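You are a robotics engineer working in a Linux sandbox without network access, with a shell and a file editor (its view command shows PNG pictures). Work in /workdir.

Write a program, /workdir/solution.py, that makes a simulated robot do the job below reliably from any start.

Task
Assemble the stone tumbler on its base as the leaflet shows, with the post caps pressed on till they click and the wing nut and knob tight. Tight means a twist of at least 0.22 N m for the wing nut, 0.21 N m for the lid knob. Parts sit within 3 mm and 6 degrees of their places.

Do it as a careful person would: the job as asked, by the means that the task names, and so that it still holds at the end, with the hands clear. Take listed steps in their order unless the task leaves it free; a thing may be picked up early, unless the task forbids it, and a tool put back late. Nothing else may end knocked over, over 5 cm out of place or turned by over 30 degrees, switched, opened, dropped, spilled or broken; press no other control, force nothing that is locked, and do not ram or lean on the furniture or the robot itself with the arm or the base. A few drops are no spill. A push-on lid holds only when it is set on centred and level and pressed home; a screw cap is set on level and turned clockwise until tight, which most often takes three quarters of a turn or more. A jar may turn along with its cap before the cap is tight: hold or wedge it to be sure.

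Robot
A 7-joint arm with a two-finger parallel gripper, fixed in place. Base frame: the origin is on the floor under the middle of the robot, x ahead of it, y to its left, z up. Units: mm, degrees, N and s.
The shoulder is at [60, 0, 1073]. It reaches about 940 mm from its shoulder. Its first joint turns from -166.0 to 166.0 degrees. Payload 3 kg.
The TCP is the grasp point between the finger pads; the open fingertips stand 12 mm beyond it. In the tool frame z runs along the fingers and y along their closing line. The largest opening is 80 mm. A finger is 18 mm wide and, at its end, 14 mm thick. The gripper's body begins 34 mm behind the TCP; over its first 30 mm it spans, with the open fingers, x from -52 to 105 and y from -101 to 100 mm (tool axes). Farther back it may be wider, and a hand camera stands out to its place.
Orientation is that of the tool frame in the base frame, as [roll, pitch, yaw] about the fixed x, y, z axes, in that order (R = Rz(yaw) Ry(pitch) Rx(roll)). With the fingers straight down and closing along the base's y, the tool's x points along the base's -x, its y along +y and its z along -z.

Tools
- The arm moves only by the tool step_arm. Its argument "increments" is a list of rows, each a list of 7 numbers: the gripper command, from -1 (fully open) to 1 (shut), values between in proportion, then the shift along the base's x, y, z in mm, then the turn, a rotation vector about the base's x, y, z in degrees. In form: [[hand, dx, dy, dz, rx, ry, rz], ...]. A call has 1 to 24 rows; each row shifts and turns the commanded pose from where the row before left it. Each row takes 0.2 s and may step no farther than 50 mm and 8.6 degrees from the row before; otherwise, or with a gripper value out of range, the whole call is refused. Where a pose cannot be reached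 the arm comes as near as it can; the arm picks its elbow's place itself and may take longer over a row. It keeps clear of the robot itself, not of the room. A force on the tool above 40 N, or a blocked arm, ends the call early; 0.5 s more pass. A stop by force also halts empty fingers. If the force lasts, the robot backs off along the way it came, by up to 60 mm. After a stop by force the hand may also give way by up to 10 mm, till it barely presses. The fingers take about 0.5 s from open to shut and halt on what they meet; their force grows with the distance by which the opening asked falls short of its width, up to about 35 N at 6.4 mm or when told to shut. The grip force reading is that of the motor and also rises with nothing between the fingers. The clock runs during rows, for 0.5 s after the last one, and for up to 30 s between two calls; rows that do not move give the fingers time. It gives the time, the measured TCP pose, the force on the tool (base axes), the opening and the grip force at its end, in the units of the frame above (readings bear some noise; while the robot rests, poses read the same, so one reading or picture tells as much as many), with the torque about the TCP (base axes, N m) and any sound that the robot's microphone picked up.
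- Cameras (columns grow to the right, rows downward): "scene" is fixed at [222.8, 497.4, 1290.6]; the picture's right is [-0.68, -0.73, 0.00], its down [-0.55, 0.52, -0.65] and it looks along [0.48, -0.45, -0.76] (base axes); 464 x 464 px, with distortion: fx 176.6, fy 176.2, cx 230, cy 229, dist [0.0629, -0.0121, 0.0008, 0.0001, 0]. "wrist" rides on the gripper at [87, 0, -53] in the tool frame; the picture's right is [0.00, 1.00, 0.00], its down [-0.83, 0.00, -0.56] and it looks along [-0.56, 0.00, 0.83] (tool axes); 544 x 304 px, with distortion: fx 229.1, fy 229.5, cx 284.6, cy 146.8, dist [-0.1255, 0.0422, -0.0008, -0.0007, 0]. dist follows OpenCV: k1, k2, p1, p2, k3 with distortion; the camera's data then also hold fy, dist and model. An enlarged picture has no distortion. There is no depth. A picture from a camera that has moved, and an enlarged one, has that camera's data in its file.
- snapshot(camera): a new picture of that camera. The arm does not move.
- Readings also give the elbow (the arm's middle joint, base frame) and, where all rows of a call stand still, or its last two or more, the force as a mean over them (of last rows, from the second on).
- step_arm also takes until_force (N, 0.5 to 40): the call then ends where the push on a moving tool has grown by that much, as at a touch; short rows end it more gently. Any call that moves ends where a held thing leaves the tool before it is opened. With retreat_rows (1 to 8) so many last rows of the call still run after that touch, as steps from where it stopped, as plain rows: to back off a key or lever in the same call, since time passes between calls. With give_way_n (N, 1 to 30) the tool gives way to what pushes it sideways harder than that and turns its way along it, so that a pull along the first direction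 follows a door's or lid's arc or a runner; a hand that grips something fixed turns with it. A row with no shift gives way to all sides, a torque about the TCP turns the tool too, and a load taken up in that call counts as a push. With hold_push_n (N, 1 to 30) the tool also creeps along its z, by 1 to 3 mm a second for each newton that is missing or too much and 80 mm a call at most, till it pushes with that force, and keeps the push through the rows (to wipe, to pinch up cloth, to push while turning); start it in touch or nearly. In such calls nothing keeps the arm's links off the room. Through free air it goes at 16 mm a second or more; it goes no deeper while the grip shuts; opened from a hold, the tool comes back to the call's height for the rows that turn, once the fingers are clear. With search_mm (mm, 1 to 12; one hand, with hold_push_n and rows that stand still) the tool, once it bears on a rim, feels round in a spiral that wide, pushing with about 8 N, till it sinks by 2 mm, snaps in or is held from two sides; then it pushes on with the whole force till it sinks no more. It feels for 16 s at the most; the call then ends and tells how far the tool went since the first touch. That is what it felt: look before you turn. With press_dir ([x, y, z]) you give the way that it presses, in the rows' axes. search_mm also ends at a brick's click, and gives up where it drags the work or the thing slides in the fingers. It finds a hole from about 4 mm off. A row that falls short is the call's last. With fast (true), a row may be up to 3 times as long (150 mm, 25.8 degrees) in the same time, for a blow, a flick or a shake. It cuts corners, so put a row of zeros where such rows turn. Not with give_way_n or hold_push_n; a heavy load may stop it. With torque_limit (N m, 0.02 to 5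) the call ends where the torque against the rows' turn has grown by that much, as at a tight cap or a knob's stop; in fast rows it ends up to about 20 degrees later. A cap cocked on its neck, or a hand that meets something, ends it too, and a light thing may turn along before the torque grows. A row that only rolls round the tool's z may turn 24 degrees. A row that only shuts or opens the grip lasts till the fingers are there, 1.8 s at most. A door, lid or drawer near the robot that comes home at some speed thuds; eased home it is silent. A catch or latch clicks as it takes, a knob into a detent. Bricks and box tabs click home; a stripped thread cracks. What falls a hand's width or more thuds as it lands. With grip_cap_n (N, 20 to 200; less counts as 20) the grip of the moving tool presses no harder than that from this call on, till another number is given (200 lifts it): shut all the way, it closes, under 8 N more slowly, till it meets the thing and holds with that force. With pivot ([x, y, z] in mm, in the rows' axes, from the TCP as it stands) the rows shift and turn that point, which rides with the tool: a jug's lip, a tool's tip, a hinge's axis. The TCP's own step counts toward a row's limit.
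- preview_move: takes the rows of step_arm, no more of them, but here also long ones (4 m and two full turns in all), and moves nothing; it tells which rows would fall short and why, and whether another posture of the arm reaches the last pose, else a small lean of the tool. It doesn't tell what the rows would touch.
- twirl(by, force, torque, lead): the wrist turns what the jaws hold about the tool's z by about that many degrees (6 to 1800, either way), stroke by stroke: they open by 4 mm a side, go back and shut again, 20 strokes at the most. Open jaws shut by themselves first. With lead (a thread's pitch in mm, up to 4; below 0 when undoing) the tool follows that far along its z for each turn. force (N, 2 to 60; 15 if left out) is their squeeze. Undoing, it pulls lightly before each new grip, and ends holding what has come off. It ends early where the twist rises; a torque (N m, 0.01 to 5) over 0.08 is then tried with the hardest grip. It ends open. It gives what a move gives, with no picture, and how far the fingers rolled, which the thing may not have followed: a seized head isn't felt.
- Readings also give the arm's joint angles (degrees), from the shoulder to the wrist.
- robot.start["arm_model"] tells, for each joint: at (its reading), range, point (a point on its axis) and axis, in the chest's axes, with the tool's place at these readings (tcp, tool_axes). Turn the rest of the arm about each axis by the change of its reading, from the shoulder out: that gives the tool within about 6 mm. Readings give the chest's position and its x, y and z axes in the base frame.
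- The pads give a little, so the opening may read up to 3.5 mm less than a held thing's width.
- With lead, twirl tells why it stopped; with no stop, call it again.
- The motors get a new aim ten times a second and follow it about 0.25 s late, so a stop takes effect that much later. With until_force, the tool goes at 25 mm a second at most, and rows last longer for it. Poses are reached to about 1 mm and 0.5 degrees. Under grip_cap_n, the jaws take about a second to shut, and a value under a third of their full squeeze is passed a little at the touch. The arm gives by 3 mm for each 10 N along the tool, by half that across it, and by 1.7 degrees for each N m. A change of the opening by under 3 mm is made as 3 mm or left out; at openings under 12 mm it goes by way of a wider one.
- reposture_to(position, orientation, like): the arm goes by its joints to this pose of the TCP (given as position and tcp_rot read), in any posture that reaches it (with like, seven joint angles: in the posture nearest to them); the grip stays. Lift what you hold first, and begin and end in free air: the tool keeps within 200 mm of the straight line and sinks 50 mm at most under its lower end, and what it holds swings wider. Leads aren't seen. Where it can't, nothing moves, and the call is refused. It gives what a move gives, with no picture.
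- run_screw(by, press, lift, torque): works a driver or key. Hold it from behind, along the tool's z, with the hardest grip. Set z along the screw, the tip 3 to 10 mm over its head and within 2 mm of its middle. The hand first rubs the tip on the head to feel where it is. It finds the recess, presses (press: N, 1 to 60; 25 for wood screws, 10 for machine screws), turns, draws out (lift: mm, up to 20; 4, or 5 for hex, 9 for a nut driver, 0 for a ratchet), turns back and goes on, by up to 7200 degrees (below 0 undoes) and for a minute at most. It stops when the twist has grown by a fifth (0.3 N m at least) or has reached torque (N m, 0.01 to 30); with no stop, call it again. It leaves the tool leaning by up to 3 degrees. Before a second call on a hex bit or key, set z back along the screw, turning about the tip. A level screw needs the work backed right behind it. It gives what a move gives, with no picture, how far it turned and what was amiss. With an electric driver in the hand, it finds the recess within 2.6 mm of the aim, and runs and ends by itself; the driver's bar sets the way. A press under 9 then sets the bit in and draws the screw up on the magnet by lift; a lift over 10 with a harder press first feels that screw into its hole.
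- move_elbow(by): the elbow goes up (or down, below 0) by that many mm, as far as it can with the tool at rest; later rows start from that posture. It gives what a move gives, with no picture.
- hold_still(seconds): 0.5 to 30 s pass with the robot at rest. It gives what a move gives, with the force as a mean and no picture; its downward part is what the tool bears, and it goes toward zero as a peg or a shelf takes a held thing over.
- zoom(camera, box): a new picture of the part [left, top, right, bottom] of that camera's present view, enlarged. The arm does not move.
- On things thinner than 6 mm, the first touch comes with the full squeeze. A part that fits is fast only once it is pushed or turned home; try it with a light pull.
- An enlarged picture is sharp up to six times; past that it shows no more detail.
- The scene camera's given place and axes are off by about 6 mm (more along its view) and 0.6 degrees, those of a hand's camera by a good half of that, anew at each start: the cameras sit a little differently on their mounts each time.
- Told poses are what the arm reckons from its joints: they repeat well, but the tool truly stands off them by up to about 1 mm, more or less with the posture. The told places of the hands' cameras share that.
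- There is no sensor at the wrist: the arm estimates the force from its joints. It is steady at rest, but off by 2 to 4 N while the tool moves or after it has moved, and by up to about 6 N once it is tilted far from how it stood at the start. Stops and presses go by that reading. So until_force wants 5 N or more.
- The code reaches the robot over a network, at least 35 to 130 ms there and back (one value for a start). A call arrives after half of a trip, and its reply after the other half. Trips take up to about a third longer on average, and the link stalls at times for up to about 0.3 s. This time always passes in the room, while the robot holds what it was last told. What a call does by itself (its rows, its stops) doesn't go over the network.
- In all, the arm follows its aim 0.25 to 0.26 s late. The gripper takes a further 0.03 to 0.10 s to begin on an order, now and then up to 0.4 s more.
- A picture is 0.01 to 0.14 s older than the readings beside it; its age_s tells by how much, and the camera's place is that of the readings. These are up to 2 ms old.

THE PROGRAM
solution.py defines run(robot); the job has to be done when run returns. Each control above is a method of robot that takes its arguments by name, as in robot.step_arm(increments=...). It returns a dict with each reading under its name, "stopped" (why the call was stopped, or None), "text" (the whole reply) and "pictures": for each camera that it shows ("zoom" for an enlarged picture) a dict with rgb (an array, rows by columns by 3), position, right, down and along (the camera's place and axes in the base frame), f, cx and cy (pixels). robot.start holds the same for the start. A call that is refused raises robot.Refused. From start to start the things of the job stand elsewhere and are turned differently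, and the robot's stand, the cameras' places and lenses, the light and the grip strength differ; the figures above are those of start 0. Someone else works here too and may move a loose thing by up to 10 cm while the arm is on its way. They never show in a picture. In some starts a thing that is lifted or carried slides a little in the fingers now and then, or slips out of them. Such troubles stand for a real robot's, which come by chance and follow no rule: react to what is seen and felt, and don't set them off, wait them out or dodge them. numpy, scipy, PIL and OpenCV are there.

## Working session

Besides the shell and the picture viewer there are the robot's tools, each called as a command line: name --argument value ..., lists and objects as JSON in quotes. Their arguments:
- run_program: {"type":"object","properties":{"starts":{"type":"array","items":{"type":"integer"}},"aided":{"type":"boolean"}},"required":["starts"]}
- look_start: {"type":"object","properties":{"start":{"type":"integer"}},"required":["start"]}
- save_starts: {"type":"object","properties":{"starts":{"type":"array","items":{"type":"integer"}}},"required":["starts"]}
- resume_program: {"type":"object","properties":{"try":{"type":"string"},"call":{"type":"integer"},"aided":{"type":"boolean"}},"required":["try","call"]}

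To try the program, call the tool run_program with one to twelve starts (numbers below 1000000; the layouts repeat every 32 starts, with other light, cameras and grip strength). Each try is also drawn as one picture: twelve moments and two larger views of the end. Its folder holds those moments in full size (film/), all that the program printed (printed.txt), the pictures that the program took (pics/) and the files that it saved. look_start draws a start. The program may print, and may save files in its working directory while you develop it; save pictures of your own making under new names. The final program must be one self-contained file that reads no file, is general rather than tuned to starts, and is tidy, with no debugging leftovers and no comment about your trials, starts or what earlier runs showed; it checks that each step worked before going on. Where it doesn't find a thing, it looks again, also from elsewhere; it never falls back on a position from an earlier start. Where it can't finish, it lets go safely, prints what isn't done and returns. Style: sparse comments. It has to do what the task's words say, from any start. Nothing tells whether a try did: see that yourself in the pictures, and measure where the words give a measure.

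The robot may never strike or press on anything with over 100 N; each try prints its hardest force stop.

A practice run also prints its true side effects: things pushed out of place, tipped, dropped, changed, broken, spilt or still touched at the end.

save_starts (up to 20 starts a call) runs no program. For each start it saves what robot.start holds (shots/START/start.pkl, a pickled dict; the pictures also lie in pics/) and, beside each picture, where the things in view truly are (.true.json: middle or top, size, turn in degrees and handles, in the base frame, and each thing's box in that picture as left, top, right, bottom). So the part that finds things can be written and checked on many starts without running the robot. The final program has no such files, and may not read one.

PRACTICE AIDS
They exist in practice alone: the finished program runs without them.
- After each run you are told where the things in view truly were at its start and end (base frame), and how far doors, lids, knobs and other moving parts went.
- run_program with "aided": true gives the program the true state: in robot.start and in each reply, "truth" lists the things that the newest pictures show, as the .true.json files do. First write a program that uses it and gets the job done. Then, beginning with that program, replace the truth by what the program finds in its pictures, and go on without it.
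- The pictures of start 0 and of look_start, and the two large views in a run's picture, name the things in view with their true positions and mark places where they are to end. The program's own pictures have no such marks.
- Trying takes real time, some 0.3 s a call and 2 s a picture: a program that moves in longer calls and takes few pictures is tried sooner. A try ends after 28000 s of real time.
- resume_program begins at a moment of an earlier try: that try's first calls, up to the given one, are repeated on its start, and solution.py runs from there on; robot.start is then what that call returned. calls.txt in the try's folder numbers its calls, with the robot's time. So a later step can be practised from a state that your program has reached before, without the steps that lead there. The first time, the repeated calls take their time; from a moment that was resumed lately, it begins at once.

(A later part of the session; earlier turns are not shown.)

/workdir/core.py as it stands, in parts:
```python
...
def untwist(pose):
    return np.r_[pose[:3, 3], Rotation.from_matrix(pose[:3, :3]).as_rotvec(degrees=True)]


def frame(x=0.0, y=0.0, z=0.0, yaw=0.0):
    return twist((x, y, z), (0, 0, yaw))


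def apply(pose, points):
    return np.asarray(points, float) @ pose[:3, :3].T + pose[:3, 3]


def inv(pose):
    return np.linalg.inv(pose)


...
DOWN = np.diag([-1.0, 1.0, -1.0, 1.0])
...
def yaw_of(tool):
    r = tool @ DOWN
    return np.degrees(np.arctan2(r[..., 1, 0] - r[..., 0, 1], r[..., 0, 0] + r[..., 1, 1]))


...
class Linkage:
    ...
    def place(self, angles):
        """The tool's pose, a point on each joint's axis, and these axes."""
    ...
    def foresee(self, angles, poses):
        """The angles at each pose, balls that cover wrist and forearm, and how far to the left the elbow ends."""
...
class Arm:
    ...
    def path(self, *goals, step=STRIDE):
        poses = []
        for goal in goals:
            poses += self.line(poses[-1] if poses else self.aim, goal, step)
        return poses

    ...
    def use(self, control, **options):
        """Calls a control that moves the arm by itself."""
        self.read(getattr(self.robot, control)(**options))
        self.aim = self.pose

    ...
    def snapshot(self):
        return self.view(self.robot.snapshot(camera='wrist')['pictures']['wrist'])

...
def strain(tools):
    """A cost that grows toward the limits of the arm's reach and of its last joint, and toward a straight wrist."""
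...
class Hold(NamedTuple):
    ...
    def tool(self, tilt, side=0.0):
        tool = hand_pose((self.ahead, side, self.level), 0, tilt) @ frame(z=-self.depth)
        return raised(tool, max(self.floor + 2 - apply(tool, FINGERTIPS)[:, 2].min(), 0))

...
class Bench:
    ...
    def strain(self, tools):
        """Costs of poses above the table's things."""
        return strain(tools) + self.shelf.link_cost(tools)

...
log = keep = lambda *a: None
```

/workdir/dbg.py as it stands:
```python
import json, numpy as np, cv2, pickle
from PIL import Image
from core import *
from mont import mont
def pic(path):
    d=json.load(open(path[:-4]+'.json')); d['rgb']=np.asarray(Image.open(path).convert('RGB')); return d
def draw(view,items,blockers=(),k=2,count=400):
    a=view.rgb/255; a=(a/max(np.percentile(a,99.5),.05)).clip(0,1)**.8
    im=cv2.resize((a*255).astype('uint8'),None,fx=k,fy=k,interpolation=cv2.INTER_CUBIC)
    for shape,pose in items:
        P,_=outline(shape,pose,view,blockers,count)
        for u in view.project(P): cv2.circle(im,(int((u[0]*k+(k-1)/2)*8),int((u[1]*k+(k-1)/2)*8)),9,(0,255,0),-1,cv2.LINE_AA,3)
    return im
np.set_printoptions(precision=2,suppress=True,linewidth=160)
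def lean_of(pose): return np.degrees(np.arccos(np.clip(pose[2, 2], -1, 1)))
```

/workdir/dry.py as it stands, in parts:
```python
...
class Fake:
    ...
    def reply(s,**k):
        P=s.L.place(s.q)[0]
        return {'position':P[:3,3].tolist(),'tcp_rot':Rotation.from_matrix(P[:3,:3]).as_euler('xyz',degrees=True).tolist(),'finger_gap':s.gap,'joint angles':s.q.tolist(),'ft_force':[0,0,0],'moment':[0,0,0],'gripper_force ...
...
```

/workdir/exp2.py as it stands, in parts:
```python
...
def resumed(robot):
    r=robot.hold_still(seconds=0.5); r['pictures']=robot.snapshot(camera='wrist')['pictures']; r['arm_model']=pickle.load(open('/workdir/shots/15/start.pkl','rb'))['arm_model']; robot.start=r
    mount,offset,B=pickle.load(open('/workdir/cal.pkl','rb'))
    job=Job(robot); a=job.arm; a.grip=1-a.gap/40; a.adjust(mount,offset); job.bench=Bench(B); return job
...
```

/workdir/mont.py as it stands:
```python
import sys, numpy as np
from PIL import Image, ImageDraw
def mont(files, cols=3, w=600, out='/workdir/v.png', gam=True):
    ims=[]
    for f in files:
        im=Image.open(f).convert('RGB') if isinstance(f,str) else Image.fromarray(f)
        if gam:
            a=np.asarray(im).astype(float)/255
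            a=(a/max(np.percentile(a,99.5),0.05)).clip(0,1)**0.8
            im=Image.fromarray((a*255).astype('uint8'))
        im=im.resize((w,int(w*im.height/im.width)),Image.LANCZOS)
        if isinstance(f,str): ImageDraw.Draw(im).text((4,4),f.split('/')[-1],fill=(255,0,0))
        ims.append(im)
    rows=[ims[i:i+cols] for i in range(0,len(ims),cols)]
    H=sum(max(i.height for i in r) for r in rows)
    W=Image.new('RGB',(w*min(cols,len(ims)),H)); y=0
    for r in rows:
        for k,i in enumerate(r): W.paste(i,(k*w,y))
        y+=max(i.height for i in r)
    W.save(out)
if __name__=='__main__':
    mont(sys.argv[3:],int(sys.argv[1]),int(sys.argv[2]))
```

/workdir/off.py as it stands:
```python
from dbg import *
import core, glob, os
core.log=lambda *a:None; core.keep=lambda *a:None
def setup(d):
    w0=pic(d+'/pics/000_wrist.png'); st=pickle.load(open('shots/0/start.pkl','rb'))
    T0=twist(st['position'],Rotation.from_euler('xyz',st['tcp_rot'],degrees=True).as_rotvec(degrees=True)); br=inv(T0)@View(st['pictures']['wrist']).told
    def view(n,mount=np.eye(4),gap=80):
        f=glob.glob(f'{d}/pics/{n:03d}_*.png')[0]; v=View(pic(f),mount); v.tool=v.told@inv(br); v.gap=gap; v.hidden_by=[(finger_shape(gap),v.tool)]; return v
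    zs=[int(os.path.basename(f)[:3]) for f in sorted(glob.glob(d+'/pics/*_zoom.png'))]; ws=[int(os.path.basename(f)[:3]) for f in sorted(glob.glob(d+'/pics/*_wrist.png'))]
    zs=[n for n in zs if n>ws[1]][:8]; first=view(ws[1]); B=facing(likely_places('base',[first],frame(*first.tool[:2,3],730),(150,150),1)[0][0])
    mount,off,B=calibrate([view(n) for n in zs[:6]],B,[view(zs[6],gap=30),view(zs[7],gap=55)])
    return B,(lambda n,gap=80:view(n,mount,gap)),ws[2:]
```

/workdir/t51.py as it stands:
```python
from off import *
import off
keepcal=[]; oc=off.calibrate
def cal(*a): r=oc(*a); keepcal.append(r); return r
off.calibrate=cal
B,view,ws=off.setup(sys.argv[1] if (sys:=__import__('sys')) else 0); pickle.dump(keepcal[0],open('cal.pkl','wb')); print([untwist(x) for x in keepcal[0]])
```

```bash
cd /workdir; python3 - <<'E'
from PIL import Image
ims=[Image.open(f'runs/066_start{s}/film.png') for s in (21,22)]
W=Image.new('RGB',(1280,800))
for i,im in enumerate(ims): W.paste(im.crop((0,600,1280,1000)),(0,400*i))
W.save('v.png')
E
cat > endview.py <<'E'
import sys,glob
from PIL import Image
ds=[d for a in sys.argv[1:] for d in sorted(glob.glob(f'runs/{a}*'))]
W=Image.new('RGB',(1280+700,400*len(ds)))
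for i,d in enumerate(ds):
    W.paste(Image.open(d+'/film.png').crop((0,600,1280,1000)),(0,400*i))
    W.paste(Image.open(sorted(glob.glob(d+'/pics/*_zoom.png'))[-1]).convert('RGB').resize((700,391)),(1280,400*i))
W.save('v.png')
E
python3 endview.py 066
```

```text
(no output)
```

View /workdir/v.png

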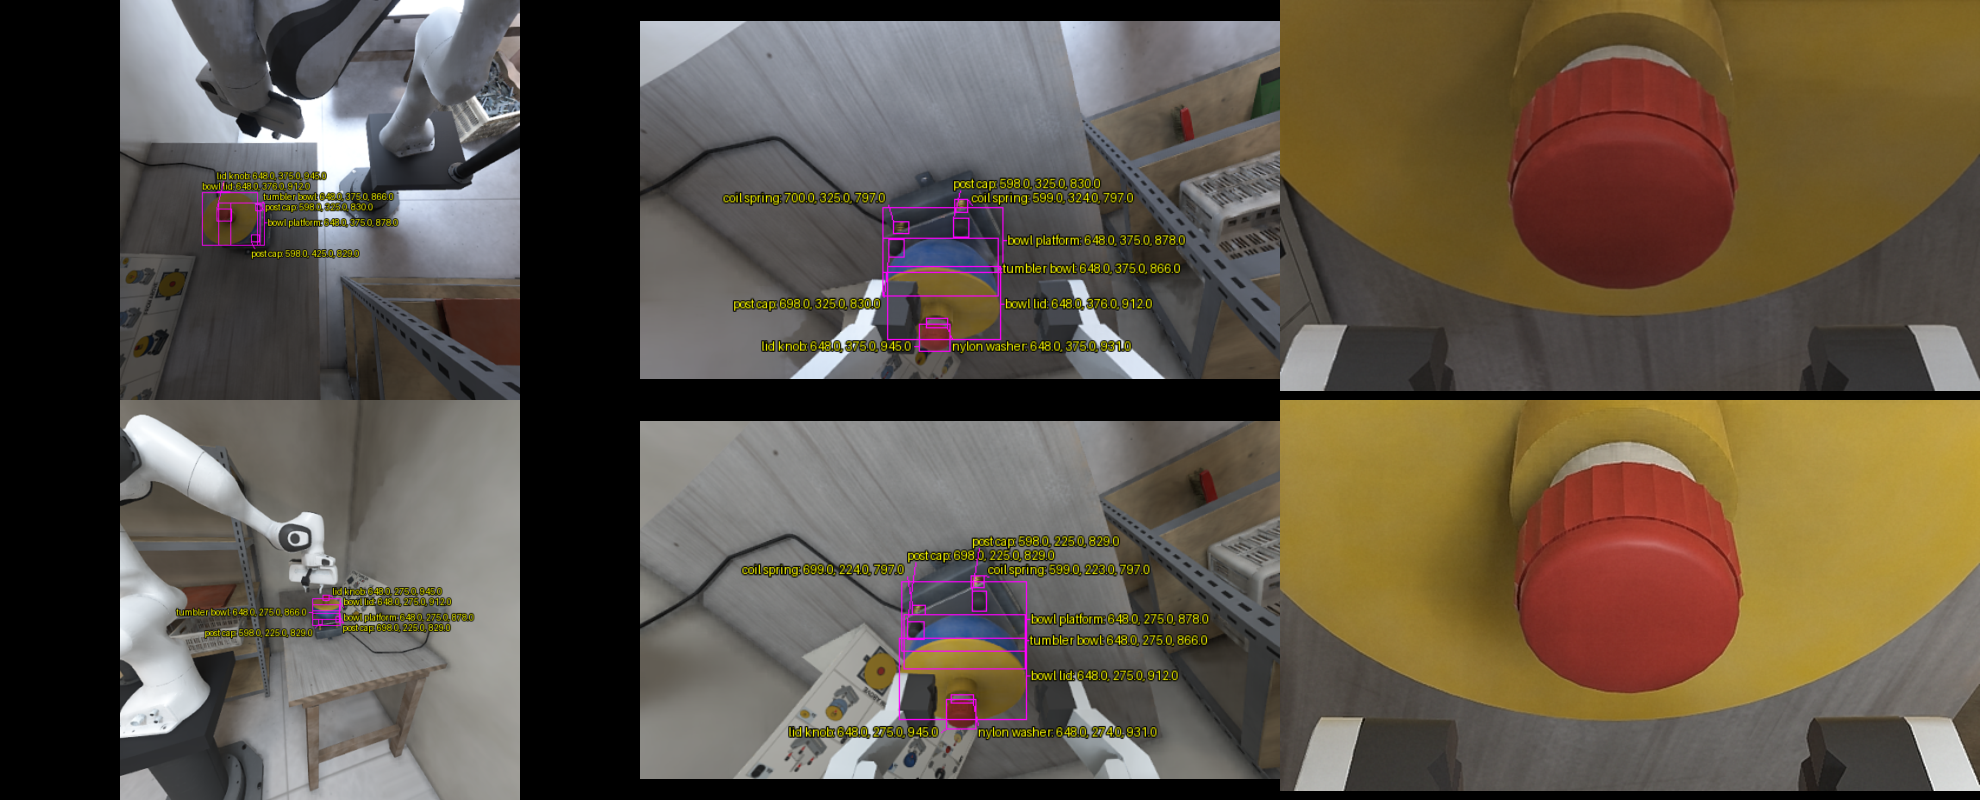

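run_program --starts '[23,24,25]'

```text
start 23: the program ran to its end; ended at 1313 s after 703 calls; force stops 1, the hardest at 40 N; side effects: none; picture: runs/067_start23/film.png
truly, at the start (base frame, mm): drive coupling middle [376.0, 75.0, 746.0], turned 159.0 degrees; coil spring middle [562.0, 390.0, 747.0], turned -34.0 degrees; coil spring middle [655.0, 446.0, 747.0], turned -84.0 degrees; coil spring middle [488.0, 324.0, 747.0], turned -109.0 degrees; coil spring middle [426.0, 29.0, 747.0], turned -59.0 degrees; bowl platform middle [630.0, 61.0, 794.0], turned -91.0 degrees; bowl cushion middle [502.0, 1.0, 735.0], turned -55.0 degrees; tumbler bowl middle [656.0, 592.0, 767.0], turned 150.0 degrees; steel spacer middle [498.0, 157.0, 735.0], turned -90.0 degrees; bowl lid middle [445.0, 616.0, 744.0], turned -167.0 degrees; nylon washer middle [396.0, -53.0, 735.0], turned -30.0 degrees; post cap middle [426.0, 460.0, 740.0], turned -104.0 degrees; post cap middle [474.0, 271.0, 740.0], turned -71.0 degrees; post cap middle [736.0, 231.0, 740.0], turned 34.0 degrees; post cap middle [408.0, 165.0, 740.0], turned -79.0 degrees; wing nut middle [449.0, 93.0, 739.0], turned -2.0 degrees
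truly, at the end (base frame, mm): coil spring middle [548.0, 225.0, 797.0], turned -109.0 degrees; coil spring middle [648.0, 224.0, 797.0], turned -59.0 degrees; bowl platform middle [598.0, 275.0, 878.0], turned -89.0 degrees; tumbler bowl middle [598.0, 275.0, 866.0], turned 135.0 degrees; bowl lid middle [598.0, 275.0, 912.0], turned -164.0 degrees; nylon washer middle [598.0, 275.0, 931.0], turned 3.0 degrees; post cap middle [548.0, 225.0, 829.0], turned -104.0 degrees; post cap middle [648.0, 225.0, 830.0], turned 19.0 degrees; post cap middle [548.0, 325.0, 829.0], turned 64.0 degrees; post cap middle [648.0, 325.0, 829.0], turned -89.0 degrees; lid knob middle [598.0, 275.0, 945.0], turned -157.0 degrees
The tumbler is assembled.

start 24: the program ran to its end; ended at 2311 s after 1103 calls; force stops 0; side effects: none; picture: runs/067_start24/film.png
truly, at the start (base frame, mm): drive coupling middle [393.0, 242.0, 746.0], turned -43.0 degrees; coil spring middle [320.0, 309.0, 747.0], turned -26.0 degrees; coil spring middle [606.0, 425.0, 747.0], turned 167.0 degrees; coil spring middle [264.0, 553.0, 747.0], turned 86.0 degrees; coil spring middle [282.0, 454.0, 747.0], turned 126.0 degrees; bowl platform middle [506.0, 202.0, 794.0], turned 90.0 degrees; bowl cushion middle [478.0, 329.0, 735.0], turned -147.0 degrees; tumbler bowl middle [509.0, 697.0, 767.0], turned -54.0 degrees; steel spacer middle [553.0, 374.0, 735.0], turned -160.0 degrees; bowl lid middle [289.0, 705.0, 744.0], turned 164.0 degrees; nylon washer middle [333.0, 427.0, 735.0], turned 41.0 degrees; post cap middle [278.0, 291.0, 740.0], turned -106.0 degrees; post cap middle [404.0, 324.0, 740.0], turned 30.0 degrees; post cap middle [316.0, 160.0, 740.0],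 turned 161.0 degrees; post cap middle [242.0, 159.0, 740.0], turned 38.0 degrees; wing nut middle [647.0, 363.0, 739.0], turned 99.0 degrees
truly, at the end (base frame, mm): coil spring middle [398.0, 527.0, 797.0], turned 178.0 degrees; coil spring middle [499.0, 425.0, 797.0], turned 87.0 degrees; coil spring middle [398.0, 423.0, 797.0], turned 134.0 degrees; bowl platform middle [448.0, 475.0, 878.0], turned 91.0 degrees; tumbler bowl middle [448.0, 476.0, 866.0], turned -57.0 degrees; bowl lid middle [449.0, 476.0, 912.0], turned 167.0 degrees; nylon washer middle [448.0, 475.0, 931.0], turned 23.0 degrees; post cap middle [398.0, 525.0, 830.0], turned -96.0 degrees; post cap middle [398.0, 425.0, 830.0], turned -120.0 degrees; post cap middle [498.0, 425.0, 829.0], turned 38.0 degrees; lid knob middle [448.0, 475.0, 945.0], turned -177.0 degrees
Setback: the arm is blocked.
Setback: there is no room to grip the nut.
Setback: there is no room to grip the nut.
Setback: there is no room to grip the nut.
Setback: there is no room to grip the nut.
Setback: there is no room to grip the nut.
The tumbler is assembled.

start 25: the program ran to its end; ended at 1334 s after 711 calls; force stops 0; side effects: none; picture: runs/067_start25/film.png
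truly, at the start (base frame, mm): drive coupling middle [553.0, -268.0, 746.0], turned 81.0 degrees; coil spring middle [615.0, -21.0, 747.0], turned -168.0 degrees; coil spring middle [554.0, -183.0, 747.0], turned 50.0 degrees; coil spring middle [393.0, -401.0, 747.0], turned 71.0 degrees; coil spring middle [802.0, -310.0, 747.0], turned 96.0 degrees; bowl platform middle [602.0, -390.0, 794.0], turned 149.0 degrees; bowl cushion middle [519.0, -505.0, 735.0], turned -102.0 degrees; tumbler bowl middle [895.0, -133.0, 767.0], turned 135.0 degrees; steel spacer middle [420.0, -337.0, 735.0], turned 177.0 degrees; bowl lid middle [723.0, 68.0, 744.0], turned 139.0 degrees; nylon washer middle [446.0, -261.0, 735.0], turned 102.0 degrees; post cap middle [769.0, -53.0, 740.0], turned -110.0 degrees; post cap middle [494.0, -196.0, 740.0], turned 81.0 degrees; post cap middle [504.0, -298.0, 740.0], turned -119.0 degrees; post cap middle [513.0, -242.0, 740.0], turned -12.0 degrees; wing nut middle [319.0, -310.0, 739.0], turned 174.0 degrees
truly, at the end (base frame, mm): coil spring middle [616.0, -227.0, 797.0], turned 49.0 degrees; coil spring middle [689.0, -300.0, 797.0], turned 57.0 degrees; bowl platform middle [688.0, -228.0, 878.0], turned 136.0 degrees; tumbler bowl middle [687.0, -228.0, 866.0], turned 44.0 degrees; bowl lid middle [688.0, -228.0, 912.0], turned 141.0 degrees; nylon washer middle [688.0, -228.0, 931.0], turned -167.0 degrees; post cap middle [688.0, -299.0, 829.0], turned 121.0 degrees; post cap middle [617.0, -228.0, 829.0], turned -119.0 degrees; post cap middle [688.0, -158.0, 829.0], turned 8.0 degrees; lid knob middle [688.0, -228.0, 945.0], turned -126.0 degrees
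The tumbler is assembled.
```

```bash
cd /workdir; python3 endview.py 067
cat runs/067_start23/printed.txt; awk '{print $1,$2,$4}' runs/067_start24/calls.txt | awk '{c[$3]++} $3!="step_arm" && $3!="zoom" && $3!="snapshot"{print}' | tr '\n' ';'; grep -c . runs/067_start24/calls.txt; grep -n snapshot runs/067_start24/calls.txt | awk -F'[: ]' '{printf "%s ",$2}'; ls runs/067_start24/ runs/067_start24/film
```

```text
The tumbler is assembled.
52 129.1 reposture_to;53 130.7 reposture_to;221 474.5 reposture_to;222 475.9 reposture_to;273 565.2 reposture_to;275 570.5 reposture_to;284 583.9 reposture_to;335 668.0 reposture_to;336 669.4 reposture_to;337 670.9 reposture_to;338 672.2 reposture_to;340 681.0 reposture_to;341 682.0 reposture_to;345 686.7 move_elbow;349 692.7 reposture_to;351 699.5 reposture_to;380 759.5 reposture_to;381 761.0 reposture_to;480 960.0 reposture_to;496 1000.0 reposture_to;497 1001.5 reposture_to;573 1169.2 reposture_to;574 1170.7 reposture_to;602 1223.7 reposture_to;603 1225.8 reposture_to;606 1233.9 reposture_to;607 1235.4 reposture_to;671 1371.1 reposture_to;672 1372.5 reposture_to;673 1374.2 reposture_to;720 1503.6 reposture_to;721 1505.0 reposture_to;1098 2245.8 twirl;1099 2304.7 twirl;1103
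7 26 28 30 32 35 37 39 41 44 46 48 50 56 58 60 62 353 356 358 360 363 365 367 369 372 374 376 378 384 387 390 393 453 455 457 459 463 466 468 470 474 476 478 482 486 489 492 494 511 514 517 520 524 527 530 533 537 540 543 546 550 553 556 559 564 567 570 576 580 582 585 588 592 594 597 600 609 612 615 618 633 636 639 642 646 649 652 655 659 662 665 668 676 678 680 682 694 696 698 700 703 705 707 709 712 714 716 718 724 727 730 733 runs/067_start24/:
calls.txt
film
film.png
pics
printed.txt
solution.py

runs/067_start24/film:
00_0s.png
01_64s.png
02_143s.png
03_252s.png
04_353s.png
05_541s.png
06_745s.png
07_1157s.png
08_1364s.png
09_1601s.png
10_1972s.png
11_2311s.png
```

View /workdir/v.png

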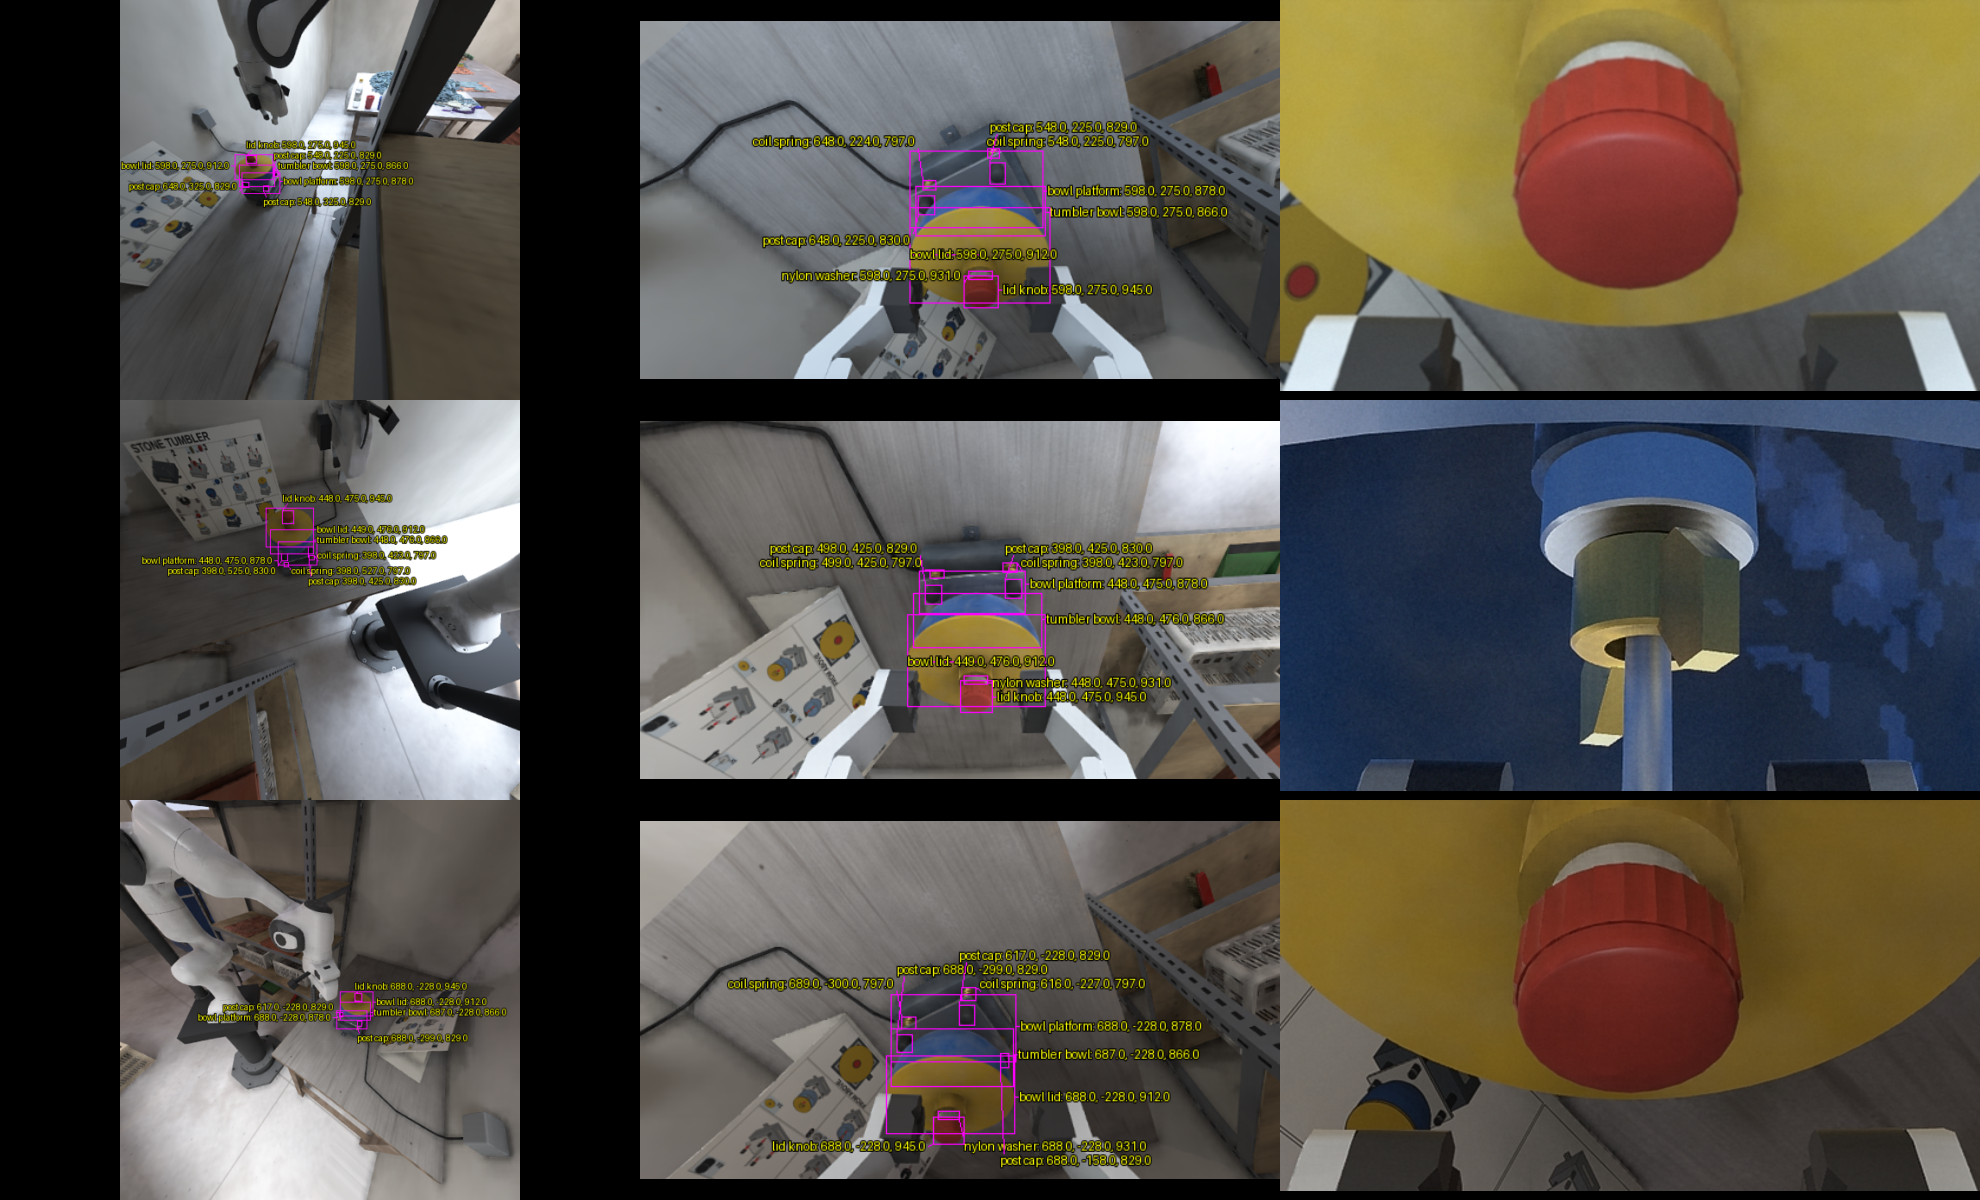

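```bash
cd /workdir; sed -i "s/sorted(glob.glob(d+'\/pics\/\*_zoom.png'))\[-1\]/max(glob.glob(d+'\/pics\/*_zoom.png'),key=lambda f:int(f.split('\/')[-1].split('_')[0]))/" endview.py; sed -n '318,353p' runs/067_start24/calls.txt | tr '\n' ';'; ls runs/067_start24/pics/*.png | xargs -n1 basename | sort -n | awk -F_ '$1>270 && $1<345' | tr '\n' ' '
```

```text
318 639.8 s step_arm;319 640.9 s step_arm;320 641.9 s step_arm;321 647.2 s step_arm;322 648.7 s step_arm;323 650.8 s step_arm;324 650.9 s zoom;325 652.4 s step_arm;326 654.3 s step_arm;327 654.4 s zoom;328 655.6 s step_arm;329 659.6 s step_arm;330 659.8 s zoom;331 660.9 s step_arm;332 664.0 s step_arm;333 664.1 s zoom;334 666.1 s step_arm;335 668.0 s reposture_to;336 669.4 s reposture_to;337 670.9 s reposture_to;338 672.2 s reposture_to;339 679.4 s step_arm;340 681.0 s reposture_to;341 682.0 s reposture_to;342 684.0 s step_arm;343 684.1 s zoom;344 685.5 s step_arm;345 686.7 s move_elbow;346 688.7 s step_arm;347 689.5 s step_arm;348 691.2 s step_arm;349 692.7 s reposture_to;350 697.9 s step_arm;351 699.5 s reposture_to;352 700.8 s step_arm;353 700.9 s snapshot;277_zoom.png 280_zoom.png 282_zoom.png 286_zoom.png 289_zoom.png 302_zoom.png 305_zoom.png 312_zoom.png 317_zoom.png 321_zoom.png 334_zoom.png 337_zoom.png 340_zoom.png 343_zoom.png 
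```

```bash
cd /workdir; cat > t57.py <<'E'
from off import *
import sys
d=sys.argv[1]; lo,hi=int(sys.argv[2]),int(sys.argv[3])
B,view,ws=setup(d); print(untwist(B))
calls=[l.split() for l in open(d+'/calls.txt') if l[0].isdigit()]; zc=[int(c[0]) for c in calls if c[3]=='zoom']
zs=sorted(int(os.path.basename(f).split('_')[0]) for f in glob.glob(d+'/pics/*_zoom.png')); print(len(zc),len(zs)); fs=[]
for c,n in zip(zc,zs):
    if lo<=c<=hi:
        v=view(n); print(c,n,'tcp',v.tool[:3,3].round(),'uv',apply(inv(B),v.tool[:3,3]).round(),'yaw',yaw_of(v.tool).round(),'lean',untwist(frame(yaw=-yaw_of(v.tool))@v.tool@DOWN)[3:5].round(),'strain',strain(v.tool[None]).round(1)); fs.append(glob.glob(f'{d}/pics/{n:03d}_zoom.png')[0])
os.system('python3 mont.py 4 480 '+' '.join(fs))
E
python3 t57.py runs/067_start24 295 345
```

```text
[447.73 475.47 730.53   0.     0.    -0.04]
148 148
298 334 tcp [498. 426. 975.] uv [ 51. -50. 244.] yaw 10.0 lean [-0.  0.] strain [0.]
301 337 tcp [448. 476. 974.] uv [  1.   1. 244.] yaw 10.0 lean [-0.  0.] strain [0.1]
304 340 tcp [447. 476. 974.] uv [ -0.   1. 243.] yaw 100.0 lean [-0.  0.] strain [0.]
307 343 tcp [476. 330. 975.] uv [  28. -146.  244.] yaw 170.0 lean [-0. -0.] strain [0.1]
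309 345 tcp [477. 330. 806.] uv [  29. -145.   76.] yaw 80.0 lean [-0.  0.] strain [0.]
314 350 tcp [477. 331. 745.] uv [  30. -145.   14.] yaw 80.0 lean [-0.  0.] strain [0.]
316 353 tcp [446. 477. 980.] uv [ -2.   1. 250.] yaw 80.0 lean [0. 0.] strain [0.]
324 361 tcp [446. 476. 975.] uv [ -1.   0. 244.] yaw 80.0 lean [-0.  0.] strain [0.]
327 364 tcp [447. 476. 974.] uv [ -1.   0. 244.] yaw 80.0 lean [-0.  0.] strain [0.]
330 367 tcp [446. 475. 974.] uv [ -2.  -0. 244.] yaw 170.0 lean [-0. -0.] strain [0.]
333 370 tcp [437. 682. 977.] uv [-11. 206. 247.] yaw -170.0 lean [-0. 20.] strain [0.]
343 381 tcp [438. 683. 887.] uv [-10. 207. 156.] yaw -80.0 lean [ 0. 40.] strain [0.4]
```

View /workdir/v.png

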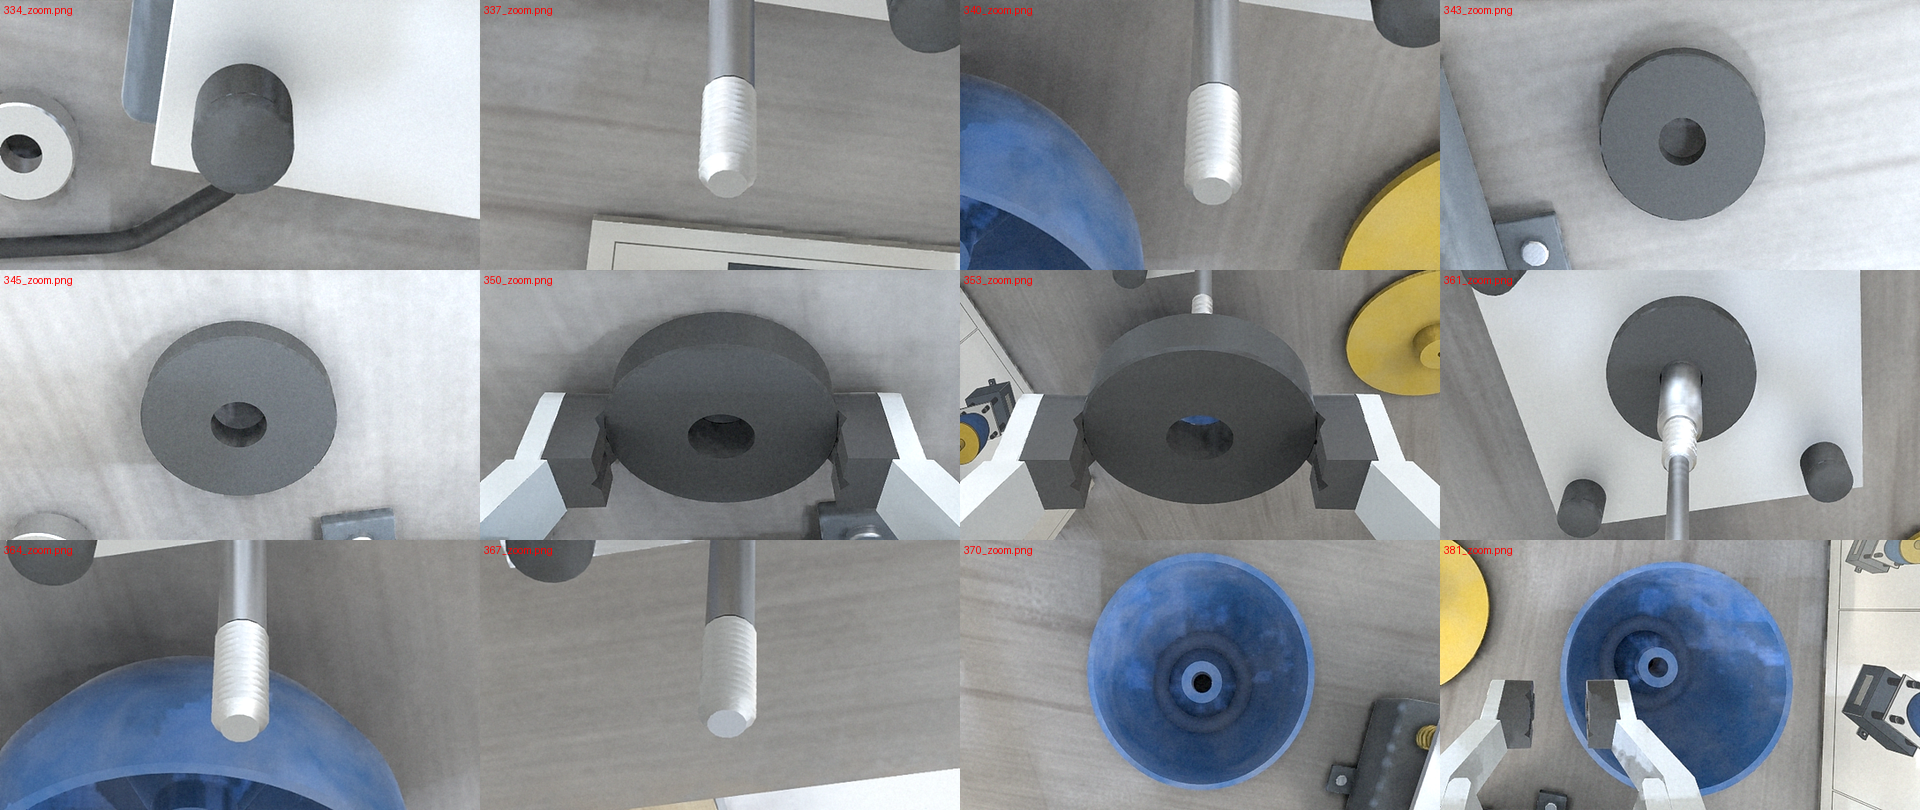

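```bash
cd /workdir; python3 t51.py runs/067_start24; cat > exp3.py <<'E'
import core, devrun, pickle
from core import *
from devrun import log
from exp2 import resumed
def main(robot):
    log(robot.start['text'])
    job=resumed(robot); a=job.arm; B=job.bench.base
    def st():
        balls=a.linkage.foresee(a.angles,[a.pose@inv(a.offset)])[1]; P=a.linkage.place(a.angles)[1]
        log(a.angles,a.point,a.force,a.stopped,'elbow',apply(inv(B),np.array(a.reply['elbow'])).round()); log(apply(inv(B),P).round().tolist()); log(apply(inv(B),balls).round().tolist())
    st(); robot.snapshot(camera='scene')
    a.use('move_elbow',by=300); st(); robot.snapshot(camera='scene')
def run(robot): devrun.run(robot,main)
E
printf "import sys; sys.path.insert(0,'/workdir')\nfrom exp3 import run\n" > solution.py
```

```text
[array([ 2.97,  0.43, -2.06, -0.51, -0.22,  0.05]), array([ 0.43, -0.22,  0.  ,  0.  ,  0.  ,  0.  ]), array([447.73, 475.47, 730.53,   0.  ,   0.  ,  -0.04])]
```

resume_program --try "067_start24" --call 344 --aided true

```text
start 24: the program ran to its end; ended at 688 s after 5 calls; force stops 0; side effects: tu platform is still touched; picture: runs/068_start24/film.png
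truly, at the start (base frame, mm): drive coupling middle [393.0, 242.0, 746.0], turned -43.0 degrees; coil spring middle [320.0, 309.0, 747.0], turned -26.0 degrees; coil spring middle [606.0, 425.0, 747.0], turned 167.0 degrees; coil spring middle [264.0, 553.0, 747.0], turned 86.0 degrees; coil spring middle [282.0, 454.0, 747.0], turned 126.0 degrees; bowl platform middle [506.0, 202.0, 794.0], turned 90.0 degrees; bowl cushion middle [478.0, 329.0, 735.0], turned -147.0 degrees; tumbler bowl middle [509.0, 697.0, 767.0], turned -54.0 degrees; steel spacer middle [553.0, 374.0, 735.0], turned -160.0 degrees; bowl lid middle [289.0, 705.0, 744.0], turned 164.0 degrees; nylon washer middle [333.0, 427.0, 735.0], turned 41.0 degrees; post cap middle [278.0, 291.0, 740.0], turned -106.0 degrees; post cap middle [404.0, 324.0, 740.0], turned 30.0 degrees; post cap middle [316.0, 160.0, 740.0], turned 161.0 degrees; post cap middle [242.0, 159.0, 740.0], turned 38.0 degrees; wing nut middle [647.0, 363.0, 739.0], turned 99.0 degrees
truly, at the end (base frame, mm): bowl platform middle [447.0, 476.0, 878.0], turned 90.0 degrees; bowl cushion middle [447.0, 476.0, 824.0], turned -146.0 degrees; tumbler bowl middle [509.0, 697.0, 767.0], turned -54.0 degrees; steel spacer middle [553.0, 374.0, 735.0], turned -160.0 degrees; bowl lid middle [289.0, 705.0, 744.0], turned 164.0 degrees; nylon washer middle [333.0, 427.0, 735.0], turned 41.0 degrees; post cap middle [398.0, 525.0, 829.0], turned -96.0 degrees; post cap middle [398.0, 425.0, 829.0], turned -120.0 degrees; post cap middle [498.0, 425.0, 829.0], turned 38.0 degrees; lid knob middle [322.0, 223.0, 739.0], turned -152.0 degrees; leaflet middle [765.0, 675.0, 863.0], turned -87.0 degrees
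```

```bash
cd /workdir; cp final.py solution.py; cut -c1-700 runs/068_start24/log.txt; ls runs/068_start24/pics; python3 mont.py 2 900 runs/068_start24/pics/*scene.png
```

```text
t: 685.5
position: [439.4, 685.0, 888.3]
tcp_rot: [179.1, -40.4, 100.7]
ft_force: [1.1, -1.2, 2.3]
moment: [-0.04, -0.13, 0.2]
finger_gap: 19.7
gripper_force: 0.0
joint angles: [10.9, 71.5, 61.3, 87.9, -51.5, 24.7, -204.3]
elbow: [352.9, 130.1, 1135.9]
joints allow a turn about the tool's z of: [360.0, -10.0]
the wrist leant on something, up to 35 N
chest position: [-0.2, -0.1, 1073.1]
chest axes: [[1.0, 0.0, 0.0], [0.0, 1.0, 0.0001], [0.0, -0.0001, 1.0]]
hardest press of base, trunk or arm so far: 33 N
stops so far: 1
stopped in row 2: the arm was blocked (hand on something outside); the commanded pose is now the measured one
[  10.9   71.5   61.3   87.9  -51.5   24.7 -204.3] [439.13 685.28 888.68] [ 1.08 -1.21  2.38] None elbow [ -95. -345.  405.]
[[-388.0, -476.0, 343.0], [-388.0, -476.0, 343.0], [-93.0, -419.0, 443.0], [-95.0, -346.0, 405.0], [-11.0, 11.0, 263.0], [-11.0, 11.0, 263.0], [1.0, 146.0, 233.0]]
[[1.0, 44.0, 289.0], [-6.0, 10.0, 261.0], [-44.0, 16.0, 272.0], [-82.0, 21.0, 282.0], [-81.0, -24.0, 303.0], [-72.0, -70.0, 323.0], [-57.0, -117.0, 341.0], [-36.0, -166.0, 357.0], [-12.0, -34.0, 285.0], [-13.0, -79.0, 307.0], [-14.0, -124.0, 329.0], [-14.0, -169.0, 351.0], [-15.0, -214.0, 373.0], [-16.0, -258.0, 396.0], [-17.0, -303.0, 418.0]]
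   ! 4 move_elbow None  [439.0, 684.8, 887.5] [12.9, 68.0, 57.5, 88.7, -43.7, 22.0, -208.3] ['out of reach, approached as far as the arm can']
[  12.9   68.    57.5   88.7  -43.7   22.  -208.3] [438.73 685.08 887.78] [ 0.5 -1.6  2.2] out of reach, approached as far as the arm can elbow [-102. -339.  420.]
[[-388.0, -476.0, 343.0], [-388.0, -476.0, 343.0], [-102.0, -410.0, 461.0], [-101.0, -339.0, 420.0], [-16.0, 11.0, 264.0], [-16.0, 11.0, 264.0], [2.0, 145.0, 233.0]]
[[-1.0, 44.0, 289.0], [-12.0, 11.0, 262.0], [-49.0, 19.0, 274.0], [-86.0, 26.0, 286.0], [-85.0, -18.0, 310.0], [-77.0, -63.0, 331.0], [-63.0, -110.0, 351.0], [-42.0, -158.0, 368.0], [-18.0, -32.0, 288.0], [-19.0, -76.0, 313.0], [-21.0, -119.0, 337.0], [-22.0, -163.0, 362.0], [-23.0, -206.0, 386.0], [-25.0, -250.0, 411.0], [-26.0, -293.0, 435.0]]
real 8 {'hold_still': [1, 2.7], 'snapshot': [3, 2.7], 'move_elbow': [1, 2.6]}
385_wrist.json
385_wrist.png
386_scene.json
386_scene.png
388_scene.json
388_scene.png
```

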